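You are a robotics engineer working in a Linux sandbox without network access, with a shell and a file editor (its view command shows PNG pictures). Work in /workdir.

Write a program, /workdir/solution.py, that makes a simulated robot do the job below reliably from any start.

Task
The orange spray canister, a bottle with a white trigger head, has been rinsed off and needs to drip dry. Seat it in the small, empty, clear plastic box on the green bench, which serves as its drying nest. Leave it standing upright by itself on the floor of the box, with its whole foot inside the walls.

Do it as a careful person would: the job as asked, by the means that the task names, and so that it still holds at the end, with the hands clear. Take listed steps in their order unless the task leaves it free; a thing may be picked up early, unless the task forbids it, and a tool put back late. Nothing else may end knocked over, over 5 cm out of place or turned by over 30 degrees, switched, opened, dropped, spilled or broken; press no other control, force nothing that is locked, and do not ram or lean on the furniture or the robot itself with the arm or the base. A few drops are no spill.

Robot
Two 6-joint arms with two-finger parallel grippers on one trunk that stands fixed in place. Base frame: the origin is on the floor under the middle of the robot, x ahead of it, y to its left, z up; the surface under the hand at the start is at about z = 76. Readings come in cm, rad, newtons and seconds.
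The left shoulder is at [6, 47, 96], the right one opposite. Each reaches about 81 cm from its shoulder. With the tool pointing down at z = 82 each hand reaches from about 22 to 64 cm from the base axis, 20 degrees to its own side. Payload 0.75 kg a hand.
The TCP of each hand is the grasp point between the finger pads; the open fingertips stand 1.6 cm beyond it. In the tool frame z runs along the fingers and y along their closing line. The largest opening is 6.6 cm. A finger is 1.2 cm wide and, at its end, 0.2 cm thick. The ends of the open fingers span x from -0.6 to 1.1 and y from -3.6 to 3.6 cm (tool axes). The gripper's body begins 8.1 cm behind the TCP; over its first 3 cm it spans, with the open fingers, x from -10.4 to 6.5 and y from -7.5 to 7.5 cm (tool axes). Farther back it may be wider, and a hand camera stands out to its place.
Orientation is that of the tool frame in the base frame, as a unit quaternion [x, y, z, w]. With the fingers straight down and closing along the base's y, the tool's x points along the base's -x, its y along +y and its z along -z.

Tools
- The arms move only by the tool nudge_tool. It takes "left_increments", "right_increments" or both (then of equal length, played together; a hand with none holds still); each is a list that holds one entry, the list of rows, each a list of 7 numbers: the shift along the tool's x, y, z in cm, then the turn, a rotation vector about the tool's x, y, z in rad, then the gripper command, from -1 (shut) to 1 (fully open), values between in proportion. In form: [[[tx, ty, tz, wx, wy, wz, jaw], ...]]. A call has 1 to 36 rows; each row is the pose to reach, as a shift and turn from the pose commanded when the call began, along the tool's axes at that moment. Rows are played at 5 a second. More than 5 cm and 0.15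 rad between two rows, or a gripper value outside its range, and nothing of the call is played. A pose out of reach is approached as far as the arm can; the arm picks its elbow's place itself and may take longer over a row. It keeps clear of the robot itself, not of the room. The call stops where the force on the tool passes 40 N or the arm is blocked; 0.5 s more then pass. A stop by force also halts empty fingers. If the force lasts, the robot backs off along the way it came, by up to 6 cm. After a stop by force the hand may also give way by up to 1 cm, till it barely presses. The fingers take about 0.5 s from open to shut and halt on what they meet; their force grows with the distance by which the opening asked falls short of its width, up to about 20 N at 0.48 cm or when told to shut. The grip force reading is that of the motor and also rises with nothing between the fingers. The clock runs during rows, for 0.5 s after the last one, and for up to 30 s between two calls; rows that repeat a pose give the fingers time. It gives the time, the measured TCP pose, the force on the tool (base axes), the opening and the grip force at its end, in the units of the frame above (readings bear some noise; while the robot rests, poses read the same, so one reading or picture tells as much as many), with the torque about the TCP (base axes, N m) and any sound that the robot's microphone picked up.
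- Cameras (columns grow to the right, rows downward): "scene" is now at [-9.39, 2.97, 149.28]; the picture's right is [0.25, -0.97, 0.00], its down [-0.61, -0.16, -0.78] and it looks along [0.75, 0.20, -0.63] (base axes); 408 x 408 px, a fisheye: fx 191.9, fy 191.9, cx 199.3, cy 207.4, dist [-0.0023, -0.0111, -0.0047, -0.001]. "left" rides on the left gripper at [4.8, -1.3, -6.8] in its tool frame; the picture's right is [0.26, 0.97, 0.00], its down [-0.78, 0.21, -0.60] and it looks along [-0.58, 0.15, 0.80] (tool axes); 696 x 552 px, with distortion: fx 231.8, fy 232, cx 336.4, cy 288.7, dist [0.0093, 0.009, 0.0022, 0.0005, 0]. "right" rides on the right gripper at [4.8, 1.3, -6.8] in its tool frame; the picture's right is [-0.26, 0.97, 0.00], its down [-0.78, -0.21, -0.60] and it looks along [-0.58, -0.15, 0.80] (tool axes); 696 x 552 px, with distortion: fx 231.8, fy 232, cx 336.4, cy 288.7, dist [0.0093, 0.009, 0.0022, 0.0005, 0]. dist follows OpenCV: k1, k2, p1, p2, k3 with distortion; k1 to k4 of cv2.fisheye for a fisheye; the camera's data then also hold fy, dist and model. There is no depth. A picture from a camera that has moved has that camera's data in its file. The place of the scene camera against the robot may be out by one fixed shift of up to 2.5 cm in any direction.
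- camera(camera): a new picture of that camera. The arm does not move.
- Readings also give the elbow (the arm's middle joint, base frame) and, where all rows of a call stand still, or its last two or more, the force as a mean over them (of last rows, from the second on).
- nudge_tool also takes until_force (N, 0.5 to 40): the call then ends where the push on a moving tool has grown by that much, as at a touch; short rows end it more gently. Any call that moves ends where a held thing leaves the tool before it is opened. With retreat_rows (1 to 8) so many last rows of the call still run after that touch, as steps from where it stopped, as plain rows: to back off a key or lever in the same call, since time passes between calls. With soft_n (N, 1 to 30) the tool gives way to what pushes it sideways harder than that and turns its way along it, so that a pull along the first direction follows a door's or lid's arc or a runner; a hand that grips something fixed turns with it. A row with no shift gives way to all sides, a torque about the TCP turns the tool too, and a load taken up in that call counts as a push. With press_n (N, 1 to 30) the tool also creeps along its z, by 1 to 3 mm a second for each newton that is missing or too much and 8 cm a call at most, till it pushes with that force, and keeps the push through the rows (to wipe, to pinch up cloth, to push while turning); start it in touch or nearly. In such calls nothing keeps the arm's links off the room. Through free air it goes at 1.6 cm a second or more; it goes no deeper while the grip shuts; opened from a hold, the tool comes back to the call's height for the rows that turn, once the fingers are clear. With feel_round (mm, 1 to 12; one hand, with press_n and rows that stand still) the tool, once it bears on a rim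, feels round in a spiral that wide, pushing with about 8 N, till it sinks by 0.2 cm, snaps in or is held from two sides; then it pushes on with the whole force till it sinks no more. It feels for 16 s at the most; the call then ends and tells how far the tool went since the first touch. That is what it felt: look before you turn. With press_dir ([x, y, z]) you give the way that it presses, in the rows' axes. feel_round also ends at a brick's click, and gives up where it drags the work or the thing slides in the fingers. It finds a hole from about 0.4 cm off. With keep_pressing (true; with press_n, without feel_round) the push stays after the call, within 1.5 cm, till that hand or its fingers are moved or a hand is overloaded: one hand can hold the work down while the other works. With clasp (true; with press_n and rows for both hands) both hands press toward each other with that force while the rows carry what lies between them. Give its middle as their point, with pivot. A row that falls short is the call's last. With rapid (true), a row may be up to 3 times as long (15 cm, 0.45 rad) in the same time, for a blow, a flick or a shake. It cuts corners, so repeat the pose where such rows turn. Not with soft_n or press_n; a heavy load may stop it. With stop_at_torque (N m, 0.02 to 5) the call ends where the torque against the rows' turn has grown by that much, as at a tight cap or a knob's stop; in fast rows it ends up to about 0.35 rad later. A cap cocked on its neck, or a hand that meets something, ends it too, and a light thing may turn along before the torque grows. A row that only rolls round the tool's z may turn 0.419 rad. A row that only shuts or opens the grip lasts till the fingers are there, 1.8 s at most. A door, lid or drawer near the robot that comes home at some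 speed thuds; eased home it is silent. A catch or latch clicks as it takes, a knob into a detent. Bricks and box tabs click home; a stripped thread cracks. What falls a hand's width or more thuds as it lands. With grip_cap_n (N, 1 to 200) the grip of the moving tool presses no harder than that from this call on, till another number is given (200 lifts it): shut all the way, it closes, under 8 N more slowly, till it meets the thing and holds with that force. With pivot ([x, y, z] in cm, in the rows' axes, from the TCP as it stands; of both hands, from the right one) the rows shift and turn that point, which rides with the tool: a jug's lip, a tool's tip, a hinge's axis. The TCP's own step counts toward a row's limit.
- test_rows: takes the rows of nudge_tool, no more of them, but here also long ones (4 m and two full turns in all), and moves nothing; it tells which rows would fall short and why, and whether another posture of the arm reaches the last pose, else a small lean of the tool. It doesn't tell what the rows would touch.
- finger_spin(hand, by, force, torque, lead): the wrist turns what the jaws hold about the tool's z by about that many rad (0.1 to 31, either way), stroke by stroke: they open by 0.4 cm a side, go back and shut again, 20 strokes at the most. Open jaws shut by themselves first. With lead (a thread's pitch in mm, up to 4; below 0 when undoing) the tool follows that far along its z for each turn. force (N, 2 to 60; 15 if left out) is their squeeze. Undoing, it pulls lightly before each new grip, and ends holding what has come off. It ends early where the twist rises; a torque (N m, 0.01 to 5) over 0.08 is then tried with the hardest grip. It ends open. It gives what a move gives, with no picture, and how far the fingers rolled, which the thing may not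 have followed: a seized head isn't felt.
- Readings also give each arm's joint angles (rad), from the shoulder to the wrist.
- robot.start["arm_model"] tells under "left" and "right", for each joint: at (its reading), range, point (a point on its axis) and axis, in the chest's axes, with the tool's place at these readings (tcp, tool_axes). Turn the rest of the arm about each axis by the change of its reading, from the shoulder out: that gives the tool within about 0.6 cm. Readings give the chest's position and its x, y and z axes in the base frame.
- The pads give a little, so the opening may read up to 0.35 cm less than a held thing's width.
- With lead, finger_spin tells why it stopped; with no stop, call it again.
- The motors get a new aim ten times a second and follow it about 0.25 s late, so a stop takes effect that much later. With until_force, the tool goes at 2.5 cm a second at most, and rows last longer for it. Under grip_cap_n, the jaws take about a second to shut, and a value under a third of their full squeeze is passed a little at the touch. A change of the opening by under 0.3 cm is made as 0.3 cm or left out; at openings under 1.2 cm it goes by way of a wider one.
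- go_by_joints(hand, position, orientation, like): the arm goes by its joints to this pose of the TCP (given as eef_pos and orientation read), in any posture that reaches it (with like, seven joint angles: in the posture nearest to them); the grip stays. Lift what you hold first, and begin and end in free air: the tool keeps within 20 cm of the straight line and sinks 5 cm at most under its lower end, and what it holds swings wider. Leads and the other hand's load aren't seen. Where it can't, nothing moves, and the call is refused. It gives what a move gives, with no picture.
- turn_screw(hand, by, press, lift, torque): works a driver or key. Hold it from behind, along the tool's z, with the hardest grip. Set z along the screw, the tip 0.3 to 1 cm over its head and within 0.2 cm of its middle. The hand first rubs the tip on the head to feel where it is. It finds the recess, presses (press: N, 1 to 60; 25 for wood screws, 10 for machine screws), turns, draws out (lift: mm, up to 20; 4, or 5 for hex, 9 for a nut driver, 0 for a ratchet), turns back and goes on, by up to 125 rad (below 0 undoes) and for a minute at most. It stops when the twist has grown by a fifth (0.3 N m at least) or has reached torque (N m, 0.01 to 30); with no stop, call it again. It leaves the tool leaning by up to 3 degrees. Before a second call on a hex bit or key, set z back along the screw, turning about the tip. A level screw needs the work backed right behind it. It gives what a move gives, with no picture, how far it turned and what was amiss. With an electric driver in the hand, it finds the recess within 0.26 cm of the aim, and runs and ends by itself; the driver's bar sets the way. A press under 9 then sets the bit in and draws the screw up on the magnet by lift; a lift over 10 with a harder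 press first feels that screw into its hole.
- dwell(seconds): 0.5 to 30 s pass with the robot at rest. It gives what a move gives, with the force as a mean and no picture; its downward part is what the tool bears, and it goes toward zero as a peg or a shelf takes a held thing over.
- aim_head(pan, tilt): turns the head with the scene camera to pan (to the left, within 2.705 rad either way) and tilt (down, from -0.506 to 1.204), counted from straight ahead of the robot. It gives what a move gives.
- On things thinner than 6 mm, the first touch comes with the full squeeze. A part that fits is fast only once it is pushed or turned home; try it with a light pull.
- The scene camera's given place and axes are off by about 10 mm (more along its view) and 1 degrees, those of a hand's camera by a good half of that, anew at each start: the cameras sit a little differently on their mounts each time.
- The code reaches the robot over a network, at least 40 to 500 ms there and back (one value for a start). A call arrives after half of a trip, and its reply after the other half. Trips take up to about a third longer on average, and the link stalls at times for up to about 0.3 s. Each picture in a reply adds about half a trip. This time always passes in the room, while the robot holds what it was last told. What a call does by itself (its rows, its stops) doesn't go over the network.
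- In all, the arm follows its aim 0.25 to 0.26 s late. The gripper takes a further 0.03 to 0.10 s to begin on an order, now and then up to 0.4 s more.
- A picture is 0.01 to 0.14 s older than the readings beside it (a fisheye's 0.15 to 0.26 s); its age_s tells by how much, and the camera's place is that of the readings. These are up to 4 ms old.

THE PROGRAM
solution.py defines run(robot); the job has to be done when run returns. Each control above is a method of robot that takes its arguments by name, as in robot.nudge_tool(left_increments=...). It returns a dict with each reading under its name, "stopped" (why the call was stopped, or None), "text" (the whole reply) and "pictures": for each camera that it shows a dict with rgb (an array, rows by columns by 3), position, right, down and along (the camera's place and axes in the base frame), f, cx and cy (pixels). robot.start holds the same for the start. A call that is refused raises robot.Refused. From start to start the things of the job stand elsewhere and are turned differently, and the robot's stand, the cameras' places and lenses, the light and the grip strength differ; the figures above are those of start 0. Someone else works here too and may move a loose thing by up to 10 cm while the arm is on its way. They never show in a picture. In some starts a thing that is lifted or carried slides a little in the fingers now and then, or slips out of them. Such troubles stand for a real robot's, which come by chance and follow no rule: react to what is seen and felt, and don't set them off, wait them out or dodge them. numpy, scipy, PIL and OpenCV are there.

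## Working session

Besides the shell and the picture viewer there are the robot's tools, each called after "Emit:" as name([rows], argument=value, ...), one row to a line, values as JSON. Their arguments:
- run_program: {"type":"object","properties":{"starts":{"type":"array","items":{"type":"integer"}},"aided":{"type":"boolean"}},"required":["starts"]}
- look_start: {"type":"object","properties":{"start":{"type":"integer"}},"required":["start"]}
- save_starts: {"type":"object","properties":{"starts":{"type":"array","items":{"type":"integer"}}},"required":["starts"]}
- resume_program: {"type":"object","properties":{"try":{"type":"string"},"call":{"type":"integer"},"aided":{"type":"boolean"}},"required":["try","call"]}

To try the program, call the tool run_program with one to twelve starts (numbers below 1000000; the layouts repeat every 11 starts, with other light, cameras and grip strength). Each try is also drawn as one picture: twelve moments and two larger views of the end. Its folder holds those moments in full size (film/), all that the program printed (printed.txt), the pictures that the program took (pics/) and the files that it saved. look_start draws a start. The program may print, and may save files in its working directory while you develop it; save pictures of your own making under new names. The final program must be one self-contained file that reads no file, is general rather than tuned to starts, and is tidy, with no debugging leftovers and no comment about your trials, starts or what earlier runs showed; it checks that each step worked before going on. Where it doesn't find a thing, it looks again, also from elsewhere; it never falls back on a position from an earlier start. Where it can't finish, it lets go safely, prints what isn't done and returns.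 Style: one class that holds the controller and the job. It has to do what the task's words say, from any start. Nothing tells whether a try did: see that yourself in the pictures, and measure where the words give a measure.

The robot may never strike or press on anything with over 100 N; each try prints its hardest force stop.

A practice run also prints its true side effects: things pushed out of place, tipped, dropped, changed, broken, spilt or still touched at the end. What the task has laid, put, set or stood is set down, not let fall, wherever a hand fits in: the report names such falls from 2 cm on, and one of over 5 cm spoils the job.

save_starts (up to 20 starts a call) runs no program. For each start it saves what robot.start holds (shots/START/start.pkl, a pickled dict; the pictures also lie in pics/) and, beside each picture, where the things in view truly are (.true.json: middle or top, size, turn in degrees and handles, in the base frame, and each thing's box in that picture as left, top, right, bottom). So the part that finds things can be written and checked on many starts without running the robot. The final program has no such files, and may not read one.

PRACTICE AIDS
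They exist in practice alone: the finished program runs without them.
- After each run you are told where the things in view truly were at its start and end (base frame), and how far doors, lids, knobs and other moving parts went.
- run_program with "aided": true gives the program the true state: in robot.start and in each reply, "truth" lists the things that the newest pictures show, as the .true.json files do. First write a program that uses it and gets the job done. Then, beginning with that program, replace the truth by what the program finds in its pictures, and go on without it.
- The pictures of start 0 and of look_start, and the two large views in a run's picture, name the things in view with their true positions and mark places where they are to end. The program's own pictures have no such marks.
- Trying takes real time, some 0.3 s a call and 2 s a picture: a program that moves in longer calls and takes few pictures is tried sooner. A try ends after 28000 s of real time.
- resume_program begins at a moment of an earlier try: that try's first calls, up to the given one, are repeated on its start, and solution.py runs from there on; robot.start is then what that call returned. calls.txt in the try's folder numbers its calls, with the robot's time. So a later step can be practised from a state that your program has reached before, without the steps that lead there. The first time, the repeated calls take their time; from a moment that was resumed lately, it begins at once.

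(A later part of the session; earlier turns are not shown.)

```bash
cd /workdir; ls; cat build.sh; wc -l src/*; cat src/a_head.py src/b_shapes.py src/c_init.py
```

```text
build.sh
cy.py
dev
lg.sh
lst.py
pics
runs
shots
sm.py
solution.py
src
src_v1
src_v2
start0
#!/bin/bash
# usage: build.sh [dev]
cd /workdir/src
cat a_head.py b_shapes.py c_init.py d_vision.py e_look.py f_arms.py g_job.py > /workdir/dev/prog.py
if [ "$1" = dev ]; then cat /workdir/dev/prog.py z_dev.py > /workdir/solution.py
elif [ "$1" = final ]; then cp /workdir/dev/prog.py /workdir/solution.py; fi
  131 src/a_head.py
   97 src/b_shapes.py
   21 src/c_init.py
  267 src/d_vision.py
  140 src/e_look.py
  164 src/f_arms.py
  346 src/g_job.py
  148 src/z_dev.py
 1314 total
"""Stand the orange spray bottle in the clear box.

The bottle, the box and the fingertips are known by their shapes.  Their outlines are
fitted to the pictures together with the error of each camera's place, so that the
bottle is measured against the fingers for the grasp and against the box for the
setting down.  One hand carries the bottle by its neck while the other one watches.
Where no single grasp reaches into the box, the bottle is first stood at a better spot.
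After a setback it is stood down safely, looked for anew and taken again.

Lengths are in cm and angles in rad.  A pose is a pair (position, axes as columns).
"""
import itertools

import cv2
import numpy as np
from scipy.spatial.transform import Rotation

HANDS = ("left", "right")
UP = np.array([0.0, 0.0, 1.0])
CAMERAS = HANDS + ("scene",)
BENCH = 76.0                        # height of the bench
PLATE = (20.5, 84.0)                # front edge and top of the plate that the arms stand on
BOX_HEIGHT, BOX_FLOOR = 6.1, 0.4
BOTTLE_HEIGHT = 22.5
LOW, HIGH = 3.0, BOX_HEIGHT + 2.0   # how high the foot is carried over the bench and over the box
STANDOFF, RISE = 10.0, 7.0          # how far from the grasp a hand comes in, and from how far above that
EASY_REACH = 59.0                   # farther from its shoulder a loaded arm grows too stiff to steer
STANDING, FALLEN = 0.09, 0.35       # the lean up to which the bottle may be let go, and from which it has fallen
ENOUGH = 0.35                       # weight of evidence at which a thing counts as seen
TIE = (0.5, 0.4, 1.5)               # how far a point of the held bottle may shift along its axes between two looks
ATTEMPTS = 10
STILL = (np.zeros(3), np.eye(3))
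HALF_TURN = (np.zeros(3), np.diag([-1.0, -1.0, 1.0]))


def unit(v):
    return v / (np.linalg.norm(v, axis=-1, keepdims=True) + 1e-12)


def turned(vector):
    return cv2.Rodrigues(np.asarray(vector, float))[0]


def turn_of(axes):
    return Rotation.from_matrix(axes).as_rotvec()


def rot_y(angle):
    return turned([0, angle, 0])


def rot_z(angle):
    return turned([0, 0, angle])


def wrap(angle, period=2 * np.pi):
    return (angle + period / 2) % period - period / 2


def compose(a, b):
    return a[0] + a[1] @ b[0], a[1] @ b[1]


def invert(pose):
    return -pose[1].T @ pose[0], pose[1].T


def shifted(pose, by):
    return pose[0] + by, pose[1]


def lean(pose):
    return np.arccos(np.clip(pose[1][2, 2], -1, 1))


def heading(pose):
    """The turn about the vertical that is left when a pose is stood up the shortest way."""
    return np.arctan2(pose[1][1, 0] - pose[1][0, 1], pose[1][0, 0] + pose[1][1, 1])


def upright(pose, height=0.0):
    return np.array([*pose[0][:2], BENCH + height]), rot_z(heading(pose))


def apart(a, b):
    """The distance and the angle between two poses."""
    return np.linalg.norm(a[0] - b[0]), np.linalg.norm(turn_of(a[1].T @ b[1]))


def placed(balls, pose):
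    return np.c_[balls[:, :3] @ pose[1].T + pose[0], balls[:, 3]]


def path_through(poses, step, turn_step=0.1):
    """Poses along the straight lines from the first pose through all the others."""
    path = []
    for a, b in zip(poses, poses[1:]):
        turn = turn_of(b[1] @ a[1].T)
        count = int(max(np.linalg.norm(b[0] - a[0]) / step, np.linalg.norm(turn) / turn_step)) + 1
        path += [(a[0] + (b[0] - a[0]) * t, turned(turn * t) @ a[1]) for t in np.arange(1, count + 1) / count]
    return path


def ramp(x, low, high):
    return np.clip((x - low) / (high - low), 0, 1)


def tool_axes(azimuth, tilt, roll=0.0):
    """Fingers tilted from straight down toward the azimuth; with no roll the camera is underneath."""
    return rot_z(azimuth) @ rot_y(np.pi - tilt) @ rot_z(roll)


def oval(z, a, b, power=2.0):
    t = np.linspace(0, 2 * np.pi, 28, endpoint=False)
    radius = (np.abs(np.cos(t)) ** power + np.abs(np.sin(t)) ** power) ** (-1 / power)
    return np.c_[a * radius * np.cos(t), b * radius * np.sin(t), np.full(len(t), z)]


def rounded(z, a, b, radius):
    t = (np.arange(4)[:, None] + np.linspace(0, 1, 5)) * np.pi / 2
    corner = np.sign([np.cos(t.mean(1)), np.sin(t.mean(1))])[:, :, None]
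    x, y = corner[0] * (a - radius) + radius * np.cos(t), corner[1] * (b - radius) + radius * np.sin(t)
    return np.c_[x.ravel(), y.ravel(), np.full(t.size, z)]


def slab(profile, half, bevel):
    """A convex (x, z) profile drawn out to both sides, with bevelled edges."""
    profile = np.array(profile, float)
    inner = profile - bevel * unit(unit(profile - np.roll(profile, 1, 0)) + unit(profile - np.roll(profile, -1, 0)))
    return np.array([[x, side * y, z] for side in (-1, 1)
                     for points, y in ((profile, half - bevel), (inner, half)) for x, z in points])


# Kinds of surface.  A shape is a list of convex parts, each with its kind and its corners.
ORANGE, WHITE, MILK, DARK, RIM = range(5)


def bottle_shape():
    """The origin is under the middle of the foot and x points along the nozzle."""
    rings = [oval(*ring) for ring in (
        (0, 3.32, 1.88, 2.4), (0.52, 4.04, 2.6, 2.6), (8.21, 4.05, 2.53, 2.6), (9.26, 3.69, 2.38, 2.5),
        (10.4, 3.14, 1.93, 2.4), (12, 2.29, 1.82, 2.3), (13.2, 1.65, 1.62), (14.2, 1.31, 1.31), (16.4, 1.31, 1.31))]
    parts = [(ORANGE, np.vstack(pair)) for pair in zip(rings, rings[1:])]
    parts += [(ORANGE, np.vstack([oval(low, radius, radius), oval(high, radius, radius)]))
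              for low, high, radius in ((16.43, 18.21, 1.62), (18.43, 19.38, 1.05))]
    parts += [(ORANGE, slab([(3.27, 19.85), (4.0, 20.22), (4.64, 17.66), (4.01, 17.71)], 0.7, 0.1)),
              (ORANGE, slab([(4.01, 17.71), (4.64, 17.66), (4.37, 15.75), (3.87, 15.69)], 0.7, 0.1)),
              (WHITE, slab([(-2.32, 22.18), (4.27, 22.45), (4.41, 20.52), (0.97, 19.52), (-1.94, 19.3),
                            (-3.55, 20.63), (-3.03, 21.75)], 1.2, 0.19)),
              (WHITE, slab([(-1.94, 19.3), (-3.4, 18.42), (-4.0, 18.66), (-3.55, 20.63), (-3.03, 21.75)], 1.2, 0.19)),
              (ORANGE, slab([(4.46, 20.77), (5.73, 20.77), (5.73, 22.26), (4.46, 22.26)], 0.78, 0.1))]

    low, high, end, half, power = 1.5, 7.43, 3.63, np.array([4.04, 2.6, 1]), 2.6
    label = [(x, z, (0, 0, way)) for x in np.linspace(-end, end, 11)[1:-1] for z, way in ((low, 1), (high, -1))]
    label += [(x, z, (-np.sign(x), 0, 0)) for x in (-end, end) for z in np.linspace(low, high, 10)[1:-1]]
    points = np.array([(x, side * half[1] * (1 - abs(x / half[0]) ** power) ** (1 / power), z)
                       for side in (-1, 1) for x, z, _ in label])
    facing = unit(np.sign(points) * np.abs(points / half) ** (power - 1) / half * [1, 1, 0])
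    across = np.array([inward for _, _, inward in label] * 2, float)
    across = unit(across - facing * (across * facing).sum(1, keepdims=True))

    def order(part, eye):
        if part[0] == WHITE:
            return 1 if eye[2] > 19.4 else -1
        return 2 if part[1][:, 0].min() > 4 and eye[0] > 4.4 else 0

    return dict(parts=parts, order=order, middle=10 * UP, marks=(ORANGE, points, facing, across),
                blank=lambda p: (p[:, 2] > low - 0.1) & (p[:, 2] < high + 0.2) & (np.abs(p[:, 0]) < end + 0.25),
                balls=np.array([(0, 0, 3, 4.3), (0, 0, 8, 4.2), (0, 0, 13, 2.3), (0, 0, 17, 2), (-2.5, 0, 20.4, 2),
                                (0, 0, 21, 1.8), (2.5, 0, 21, 1.8), (4.6, 0, 21.4, 1.4), (4.2, 0, 17.4, 1.5)]))


def box_shape():
    """The origin is under the middle of the floor and x points along the long side."""
    parts = [(MILK, np.vstack([rounded(0.1, 7.03, 3.65, 2.2), rounded(5.7, 7.65, 4.03, 1.83)])),
             (MILK, np.vstack([rounded(BOX_HEIGHT, 8.1, 4.5, 2.54), rounded(5.63, 8.1, 4.5, 2.54)]))]
    crest = rounded(5.77, 7.64, 4.2, 2.15)
    sides = np.roll(crest, -1, 0) - crest
    counts = [1, 1, 1, 1, 12, 1, 1, 1, 1, 5] * 2
    points = np.array([corner + side * (k + 0.5) / count
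                       for corner, side, count in zip(crest, sides, counts) for k in range(count)])
    marks = RIM, points, np.tile(UP, (len(points), 1)), np.repeat(unit(np.cross(sides, UP)), counts, 0)
    return dict(parts=parts, order=lambda part, eye: 0, middle=3 * UP, marks=marks,
                blank=lambda p: np.zeros(len(p), bool),
                balls=np.array([(x, y, 3.6, 3.4) for x in (-5.5, -1.8, 1.8, 5.5) for y in (-2, 2)]))


def finger_shape():
    """The ends of the open fingers, in the tool frame."""
    sections = (1.6, (-0.1, 0.88), (3.26, 3.45)), (-2.0, (-1.45, 1.49), (3.57, 4.92))
    parts = [(DARK, np.array([(x, side * y, z) for z, xs, ys in sections for x in xs for y in ys])) for side in (-1, 1)]
    return dict(parts=parts, order=lambda part, eye: 0, middle=np.zeros(3), blank=lambda p: p[:, 2] < -1.7)


SHAPES = dict(bottle=bottle_shape(), box=box_shape(), fingers=finger_shape())
FOOT = oval(0, 3.9, 2.45, 2.6)
NOZZLE = (np.array([5.2, 0, 21.6]), np.eye(3))
STEP_FILTER = np.array([1, 1.5, 1.5, 1, 0, -1, -1.5, -1.5, -1]) / 5
RIDGE_FILTER = np.array([-0.35, -0.1, 0.1, 0.25, 0.3, 0.25, 0.1, -0.1, -0.35])

# Balls (x, y, z, radius) that fill the hand, in the tool frame: fingers first, then body, camera and wrist.
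FINGER_BALLS = [(0.3, side * y, z, radius) for side in (-1, 1)
                for y, z, radius in ((3.5, 1, 0.7), (3.9, -1.5, 1.2), (4.5, -4, 1.8), (5, -6.5, 2.3))]
HAND_BALLS = np.array(FINGER_BALLS + [(x, y, -10.1, 2) for x in (-4, 0, 4.5) for y in (-5.5, 0, 5.5)] + [
    (-8.4, 0, -10.1, 2), (4.8, 0, -7.8, 2.2), (-9, 0, -12, 3), (0, 0, -14, 4), (0, 0, -20, 4.5)])


def grasp_list():
    """Ways to hold the bottle, with the tool's pose and its way out in the bottle's frame.

    Fingers round the neck have the collar to bear on; on the head they hold by friction alone, which is
    a risk where the bottle is lifted high.  From the side they must fit in between neck and trigger.
    """
    grasps = []
    sides = {0: 0, 180: 0, 25: 0.2, -25: 0.2, 50: 0.7, -50: 0.7, 90: 3, -90: 3}
    for tilt, (azimuth, cost) in itertools.product((70, 80, 90), sides.items()):
        axes = tool_axes(*np.radians([azimuth, tilt, 0]))
        grasps.append(dict(pose=(14.7 * UP - 0.2 * axes[:, 2], axes), out=-axes[:, 2], widths=(2.2, 3.4), risk=0,
                           jaw=0.45 if 30 < abs(azimuth) < 180 else 1.0,
                           cost=cost + max(80 - tilt, 2 * (tilt - 80)) / 100))
    for tilt, azimuth, roll in itertools.product((3, 15, 30, 45, 60, 75, 85), (0, 180), (0, 180)):
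        axes = tool_axes(*np.radians([azimuth, tilt, roll]))
        grasps.append(dict(pose=(20.4 * UP, axes), out=unit(UP - axes[:, 2]), widths=(1.9, 2.8),
                           jaw=1.0, cost=1.5 + abs(tilt - 20) / 60 + 0.2 * (roll == 0), risk=4))
    return grasps


GRASPS = grasp_list()


class Job:
    def __init__(self, robot):
        self.robot, self.now = robot, robot.start
        self.dice = np.random.default_rng(0)
        self.arm = {hand: self.measure_arm(hand) for hand in HANDS}
        self.aim = {hand: self.reading(hand) for hand in HANDS}     # the poses last commanded
        self.jaw = dict.fromkeys(HANDS, 1.0)
        self.mount = dict.fromkeys(CAMERAS, STILL)    # each camera on its mount, against its given place
        self.error = dict.fromkeys(CAMERAS, STILL)    # each camera as last fitted, against its mounted place
        self.tips = {}                                # each tool frame as its own camera sees it
        self.calibrated = set()                       # the hands whose camera has found the fingers
        self.where = {}                               # the poses of bottle and box
        self.front = np.inf                           # the least x at which a thing was seen to stand on the bench
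        self.hand = None                              # the hand that is at the bottle
        self.grasp = None                             # the way in which that hand takes it
        self.grip = None                              # the bottle in that hand's tool frame, while it is held
        self.stood = False                            # whether the bottle was last set down, rather than lost
        self.failed = []                              # the grasps that didn't come off
```

```bash
cd /workdir; cat src/g_job.py
```

```text
    # ------------------------------------------------------------------ planning

    def seats(self):
        """The two ways in which the bottle can stand in the middle of the box."""
        seat = upright(self.where["box"], BOX_FLOOR)
        return [seat, compose(seat, HALF_TURN)]

    def seat_for(self, pose):
        return min(self.seats(), key=lambda seat: abs(wrap(heading(seat) - heading(pose))))

    def gap_to_box(self, pose):
        """The gap, seen from above, between the box and the bottle's body at this pose."""
        middle = compose(invert(self.where["box"]), pose)[0][:2]
        return np.linalg.norm(np.maximum(np.abs(middle) - (6.1, 2.5), 0)) - 2 - 4.1

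    def over_box(self, pose, by=(3.5, 1.7)):
        return np.all(np.abs(compose(invert(self.where["box"]), pose)[0][:2]) < by)

    def foot_height(self, pose=None):
        position, axes = self.where["bottle"] if pose is None else pose
        return (FOOT @ axes[2]).min() + position[2] - BENCH

    def free_spot(self, x, y, gap=1.0):
        """The nearest place where the bottle can stand clear of the box and of the bench's edge."""
        spots = (np.array([max(x, self.front), y + by, BENCH]) for by in sorted(range(-30, 31), key=abs))
        return next(spot for spot in spots if self.gap_to_box((spot, np.eye(3))) > gap)

    def raising_path(self, start, goal):
        """Poses of a fallen bottle as it is stood up about its foot, and turned like the goal where it is free to."""
        if lean(start) < FALLEN:
            return []
        height = self.foot_height(start)
        if self.over_box(start, (7.5, 3.5)):
            end = goal = self.seat_for(start)
        else:
            end = max((shifted(start, start[1][:, 2] * way) for way in (2, -2)), key=self.gap_to_box)
        turn = wrap(heading(goal) - heading(start))
        line = path_through([start, (end[0], upright(start)[1])], 2.0, 0.08)
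        line = [(position, rot_z(turn * (i + 1) / len(line)) @ axes) for i, (position, axes) in enumerate(line)]
        return [shifted(pose, UP * (height - self.foot_height(pose))) for pose in line]

    def carry_path(self, start, goal):
        """Poses of the bottle on its way to above the goal: low over the bench, high where the box is near."""
        line = [upright(start)] + path_through([upright(start), upright(goal)], 2.0, 0.2)
        if self.over_box(start) and self.over_box(goal) and apart(line[0], line[-1])[1] < 0.5:
            return [upright(start, LOW)]
        near = 6.5 if self.over_box(goal) else 3.5
        heights = [HIGH if self.gap_to_box(pose) < near else LOW for pose in line]
        path = [upright(start, heights[0])]
        for a, b, from_height, to_height in zip(line, line[1:], heights, heights[1:]):
            if from_height != to_height:
                path.append(upright(a if to_height > from_height else b, HIGH))
            path.append(upright(b, to_height))
        return path

    def plan(self, start, goals):
        """The easiest way for one hand to take the bottle from the start to one of the goals, or None."""
        box, plans = self.obstacles("box"), []
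        for goal in goals:
            turn = abs(wrap(heading(goal) - heading(start)))
            if turn > 2.9:
                continue
            course = [start] + self.raising_path(start, goal)
            course = path_through(course + self.carry_path(course[-1], goal) + [goal], 2.5, 0.2)
            high = max(pose[0][2] for pose in course) > BENCH + BOX_HEIGHT
            for hand, (number, grasp) in itertools.product(HANDS, enumerate(GRASPS)):
                held, off = grasp["pose"], shifted(grasp["pose"], grasp["out"] * STANDOFF)
                above = shifted(compose(start, off), RISE * UP)
                for joints in self.inverse(hand, above):
                    postures = self.follow(hand, joints, itertools.chain(
                        path_through([above, compose(start, off), compose(start, held)], 2.5),
                        (compose(pose, held) for pose in course),
                        (compose(goal, pose) for pose in path_through([held, off], 2.5))))
                    if postures is not None:
                        stretch = max(np.linalg.norm((compose(pose, held)[0] - self.arm[hand]["shoulder"])[:2])
                                      for pose in (start, goal)) - EASY_REACH
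                        cost = (grasp["cost"] + grasp["risk"] * high + self.strain(hand, postures) + turn / 4
                                + max(0, stretch / 4) ** 2 + self.failed.count((hand, number)))
                        plans.append(dict(grasp, cost=cost, hand=hand, number=number, postures=postures,
                                          start=start, goal=goal, course=course))
        return next((plan for plan in sorted(plans, key=lambda plan: plan["cost"])
                     if all(self.clearance(plan["hand"], q, box, BENCH, 1.2) > 1.5 for q in plan["postures"])), None)

    def choose(self):
        """A plan that ends in the box, or at a spot on the bench from which there is a much better one."""
        start = self.where["bottle"]
        direct = self.plan(start, self.seats())
        options = [(direct["cost"], direct)] if direct else []
        if not direct or direct["cost"] > 1.8:
            x, y = self.where["box"][0][:2]
            spots = [self.free_spot(*start[0][:2]), self.free_spot(0, 0, 4), self.free_spot(x, y + 19, 4),
                     self.free_spot(x, y - 19, 4)]
            for spot, yaw in itertools.product(spots, np.arange(8) * np.pi / 4):
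                first = self.plan(start, [(spot, rot_z(yaw))])
                if first:
                    onward = self.plan(first["goal"], self.seats())
                    options.append((first["cost"] + (onward["cost"] + 1 if onward else 20), first))
        if not options:
            raise RuntimeError("no hand can take the bottle")
        return min(options, key=lambda option: option[0])[1]

    def lookout(self, plan):
        """What the idle hand is to look at, so as to see both the goal and the box, and what it is to keep out of."""
        target, side = upright(plan["goal"], 7)[0], 1 if plan["hand"] == "left" else -1
        target[1] -= side * max(0, side * (target[1] - self.where["box"][0][1]) - 19)
        return target, np.vstack([self.balls(plan["hand"], q) for q in plan["postures"][::3]]
                                 + [placed(SHAPES["bottle"]["balls"], pose) for pose in plan["course"][::3]])

    def watch(self, hand, target, keep_out, floor=BENCH + 6, variety=0.0):
        """Takes a hand to where its camera sees the target from the side, clear of the balls to keep out of."""
        def awkward(stand):
            return abs(stand[0]) + stand[1] + abs(stand[2] - 30) / 15 + variety * self.dice.random()

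        obstacles = np.vstack([self.obstacles("bottle", "box"), keep_out])
        toward = -np.pi / 2 if hand == "left" else np.pi / 2
        stands = itertools.product((0, 0.25, -0.25, 0.55, -0.55, 0.9, -0.9), (0.55, 0.75, 1.0), (30, 27, 34, 40))
        for swing, dip, distance in sorted(stands, key=awkward):
            for roll in (toward, -toward):
                sight = tool_axes(toward + swing, np.pi / 2 - dip, roll)
                axes = sight @ rot_y(0.14)
                pose = target - sight[:, 2] * distance - axes @ invert(self.tips[hand])[0], axes
                for joints in sorted(self.inverse(hand, pose), key=lambda q: np.abs(q - self.joints(hand)).sum()):
                    way = self.clearance(hand, joints, obstacles, floor) > 3.5 and self.route(hand, joints, floor)
                    if way:
                        self.travel(hand, way)
                        return True
        return False

    # ------------------------------------------------------------------ the job

    def find(self):
        """Looks for bottle and box, from other places too if they aren't seen."""
        over_all = BENCH + BOTTLE_HEIGHT
        stands = [("right", 0), ("left", 20), ("right", -25), ("left", -5), ("left", 40), ("right", 20)]
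        while not all(self.look().values()):
            if not stands:
                raise RuntimeError("bottle and box aren't both to be seen")
            hand, y = stands.pop(0)
            self.move(hand, shifted(self.tool(hand), UP * max(0, over_all + 8 - self.tool(hand)[0][2])))
            self.watch(hand, np.array([36, y, BENCH + 12]), np.zeros((0, 4)), over_all)
        self.front = min(self.front, self.where["box"][0][0] - 2)
        if lean(self.where["bottle"]) < STANDING:
            self.front = min(self.front, self.where["bottle"][0][0])

    def seated(self):
        """Whether the bottle stands upright on the floor of the box, with its whole foot inside the walls."""
        inside = compose(invert(self.where["box"]), self.where["bottle"])
        foot = FOOT @ inside[1].T + inside[0]
        return lean(inside) < 0.07 and abs(inside[0][2] - BOX_FLOOR) < 0.7 and np.all(np.abs(foot[:, :2]) < (7.4, 3.9))

    def pick(self, plan):
        """Brings the open fingers round the bottle, looking on the way, and shuts them."""
        hand, grasp, out = plan["hand"], plan["pose"], plan["out"]
        way = self.route(hand, plan["postures"][0])
        if not way:
            raise RuntimeError(f"the {hand} hand has no free way to the bottle")
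        self.travel(hand, way)
        if hand not in self.calibrated and self.jaw[hand] == 1:
            self.calibrate(hand)
        if plan["jaw"] != self.jaw[hand]:
            self.set_jaws(hand, [plan["jaw"]] * 2)
        before = plan["start"]
        for back in (STANDOFF, 4, 0, 0, 0, None):
            seen = self.look()["bottle"]
            distance, angle = apart(before, self.where["bottle"])
            if not seen or distance > 3 or angle > 0.3:
                raise RuntimeError("the bottle isn't where it was")
            before = self.where["bottle"]
            miss = compose(invert(before), self.tool(hand))
            if np.all(np.abs(miss[0] - grasp[0]) < (0.5, 0.3, 0.35)) and apart(miss, grasp)[1] < 0.08:
                break
            if back is None:
                raise RuntimeError("the fingers don't settle round the bottle")
            if back < STANDOFF:
                self.hand, self.grasp = hand, plan
            self.reach(hand, compose(before, shifted(grasp, out * back)), within=0.25 + 0.08 * back)
        self.set_jaws(hand, [0.4, 0.1, -0.2, -0.6, -1, -1, -1])
        if not plan["widths"][0] < self.now[hand + "_gripper_width"] < plan["widths"][1]:
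            raise RuntimeError("the fingers haven't shut on the right part of the bottle")
        self.grip, self.stood = compose(invert(self.tool(hand)), before), False

    def holding(self):
        if self.grip is not None and self.now[self.hand + "_gripper_width"] < 1.0:
            self.grip = None
        return self.grip is not None

    def inspect(self):
        """Measures the held bottle, and the box if it is over that, looking from elsewhere too if need be."""
        for attempt in range(4):
            if attempt > 1:
                self.watch(self.other(self.hand), *self.grasp["lookout"], variety=3.0)
            if attempt:
                self.set_jaws(self.hand, [-1])
            if not self.holding():
                raise RuntimeError("the bottle has slipped out")
            seen = self.look()
            if seen["bottle"] and (seen["box"] or self.gap_to_box(self.where["bottle"]) > 0):
                return
        raise RuntimeError("the held bottle or the box under it isn't to be seen")

    def check_grip(self):
        """Refuses to carry on with a bottle that has slid past its collar, to its very top or to the fingertips."""
        tool = invert(self.grip)
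        if tool[0][2] > min(self.grasp["pose"][0][2] + 2.3, BOTTLE_HEIGHT - 0.8) or -tool[0][:2] @ tool[1][:2, 2] > 1.4:
            raise RuntimeError("the bottle has slid in the fingers")

    def steer(self, *poses, step=1.5, within=0.4):
        """Takes the held bottle through the poses and measures it again."""
        tools = [compose(pose, invert(self.grip)) for pose in poses]
        if self.follow(self.hand, self.joints(self.hand), path_through([self.tool(self.hand)] + tools, 2.0)) is None:
            raise RuntimeError("the arm can't take the bottle there")
        self.reach(self.hand, *tools, step=step, within=within)
        self.inspect()

    def align(self, goal, height):
        """Brings the held bottle upright over the seat that is turned like the goal, its foot at the height."""
        for _ in range(6):
            bottle, seat = self.where["bottle"], self.seat_for(goal)
            off = compose(invert(seat), bottle)
            in_line = self.over_box(bottle, (1.2, 0.4)) and abs(heading(off)) < 0.08 and lean(off) < 0.05
            if in_line and abs(self.foot_height() - height) < 1.2:
                return
            if height > BOX_HEIGHT and self.foot_height() < BOX_HEIGHT + 0.8:
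                self.steer(shifted(bottle, UP * (height - self.foot_height())))
            elif height < BOX_HEIGHT and not self.over_box(bottle):
                raise RuntimeError("the bottle isn't over the box")
            else:
                self.steer(upright(seat, height), step=1.5 if height > BOX_HEIGHT else 0.8)
        raise RuntimeError("the bottle doesn't come in line with the box")

    def set_down(self, floor):
        """Lowers the held bottle until its foot bears on the floor, and lets go once it stands upright."""
        height = np.inf
        for doubt in (0.35, 0.7, 1.0, 1.0, 1.0):
            if lean(self.where["bottle"]) > STANDING:
                self.steer(upright(self.where["bottle"], max(floor + 0.5, self.foot_height())), step=0.8)
                height = np.inf
            self.move(self.hand, shifted(self.tool(self.hand), -UP * (self.foot_height() - floor + 0.7)), step=0.6)
            self.inspect()
            before, height = height, self.foot_height() - floor
            sinks_no_more = before - 0.3 < height < 1.8
            if (height < doubt or sinks_no_more) and lean(self.where["bottle"]) < STANDING:
                self.stood = True
                return self.let_go()
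        raise RuntimeError("the bottle doesn't come to stand")

    def let_go(self):
        """Opens the hand that is at the bottle and takes it away the way it came."""
        hand, grasp, self.grip = self.hand, self.grasp, None
        if self.jaw[hand] < grasp["jaw"]:
            self.play(hand, path_through([self.aim[hand], self.reading(hand)], 2.0))
            self.set_jaws(hand, np.minimum([-0.25, -0.1, 0.1, 0.4, 0.7, 1, 1], grasp["jaw"]))
        self.hand, tool = None, self.tool(hand)
        clear = shifted(tool, tool[1] @ grasp["pose"][1].T @ grasp["out"] * (STANDOFF - 1))
        self.move(hand, clear, shifted(clear, RISE * UP))

    def transfer(self, plan):
        """Carries the bottle to the plan's goal and stands it there."""
        into_box = self.over_box(plan["goal"])
        plan["lookout"] = self.lookout(plan)
        self.watch(self.other(plan["hand"]), *plan["lookout"])
        self.failed.append((plan["hand"], plan["number"]))
        self.pick(plan)
        raising = self.raising_path(self.where["bottle"], plan["goal"])
        for first in range(0, len(raising), 7):
            self.steer(*raising[first:first + 7], step=1.0, within=1.0)
        self.steer(self.carry_path(self.where["bottle"], plan["goal"])[0], step=1.0, within=1.0)
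        self.check_grip()
        path = self.carry_path(self.where["bottle"], self.seat_for(plan["goal"]) if into_box else plan["goal"])
        rise = [i for i, pose in enumerate(path) if pose[0][2] > BENCH + BOX_HEIGHT]
        if not into_box:
            self.steer(*path)
        elif rise:
            if self.foot_height() < BOX_HEIGHT:
                self.steer(*path[:rise[0] + 1], within=0.8)
                self.check_grip()
            self.align(plan["goal"], HIGH)
        if into_box:
            self.align(plan["goal"], BOX_HEIGHT - 2.5)
        self.set_down(BOX_FLOOR if into_box else 0)
        self.failed.pop()

    def recover(self):
        """After a setback: stands a held bottle down at the nearest safe place and takes the hand away."""
        if not self.holding():
            return self.hand and self.let_go()
        self.inspect()
        bottle, height = self.where["bottle"], self.foot_height()
        if height < 0.6 and not STANDING < lean(bottle) < 1.2:
            return self.let_go()
        if self.over_box(bottle):
            if height > BOX_HEIGHT - 1:
                self.align(bottle, HIGH)
            return self.set_down(BOX_FLOOR)
        spot = self.free_spot(*bottle[0][:2]), upright(bottle)[1]
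        if apart(spot, upright(bottle))[0] > 1:
            self.steer(upright(spot, max(height, LOW)))
        self.set_down(0)

    def give_up(self):
        """Lowers a bottle that is still held until it bears on something, and takes the hand away."""
        if self.holding():
            down = self.aim[self.hand][1].T @ -UP
            rows = [[*(down * by).tolist(), 0, 0, 0, -1] for by in np.linspace(0, self.foot_height() + 1, 20)]
            self.now = self.robot.nudge_tool(**{self.hand + "_increments": [rows]}, until_force=25)
            self.aim[self.hand] = self.reading(self.hand)
        if self.hand:
            self.let_go()

    def stand_back(self):
        """Raises a hand that is still near the bottle."""
        for hand in HANDS:
            tool = self.tool(hand)
            if apart(tool, upright(self.where["bottle"], BOTTLE_HEIGHT))[0] < 1.5 * STANDOFF:
                path = path_through([tool, shifted(tool, STANDOFF * UP)], 2.0)
                while self.follow(hand, self.joints(hand), path) is None:
                    path.pop()
                if path:
                    self.move(hand, path[-1])

    def run(self):
        self.now = self.robot.aim_head(pan=0.2, tilt=0.95)
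        for hand in HANDS:
            self.calibrate(hand)
        for left in range(ATTEMPTS, -1, -1):
            try:
                self.recover()
                self.find()
                if self.seated() and (self.stood or left < ATTEMPTS // 2):
                    self.stand_back()
                    print("The bottle stands upright in the box.")
                    return
                if left:
                    self.transfer(self.choose())
            except (RuntimeError, self.robot.Refused) as setback:
                print("Setback:", setback)
        print("Not done: the bottle isn't seated in the box.")
        try:
            self.give_up()
        except (RuntimeError, self.robot.Refused) as setback:
            print("Not done: the hand isn't clear;", setback)


def run(robot):
    Job(robot).run()
```

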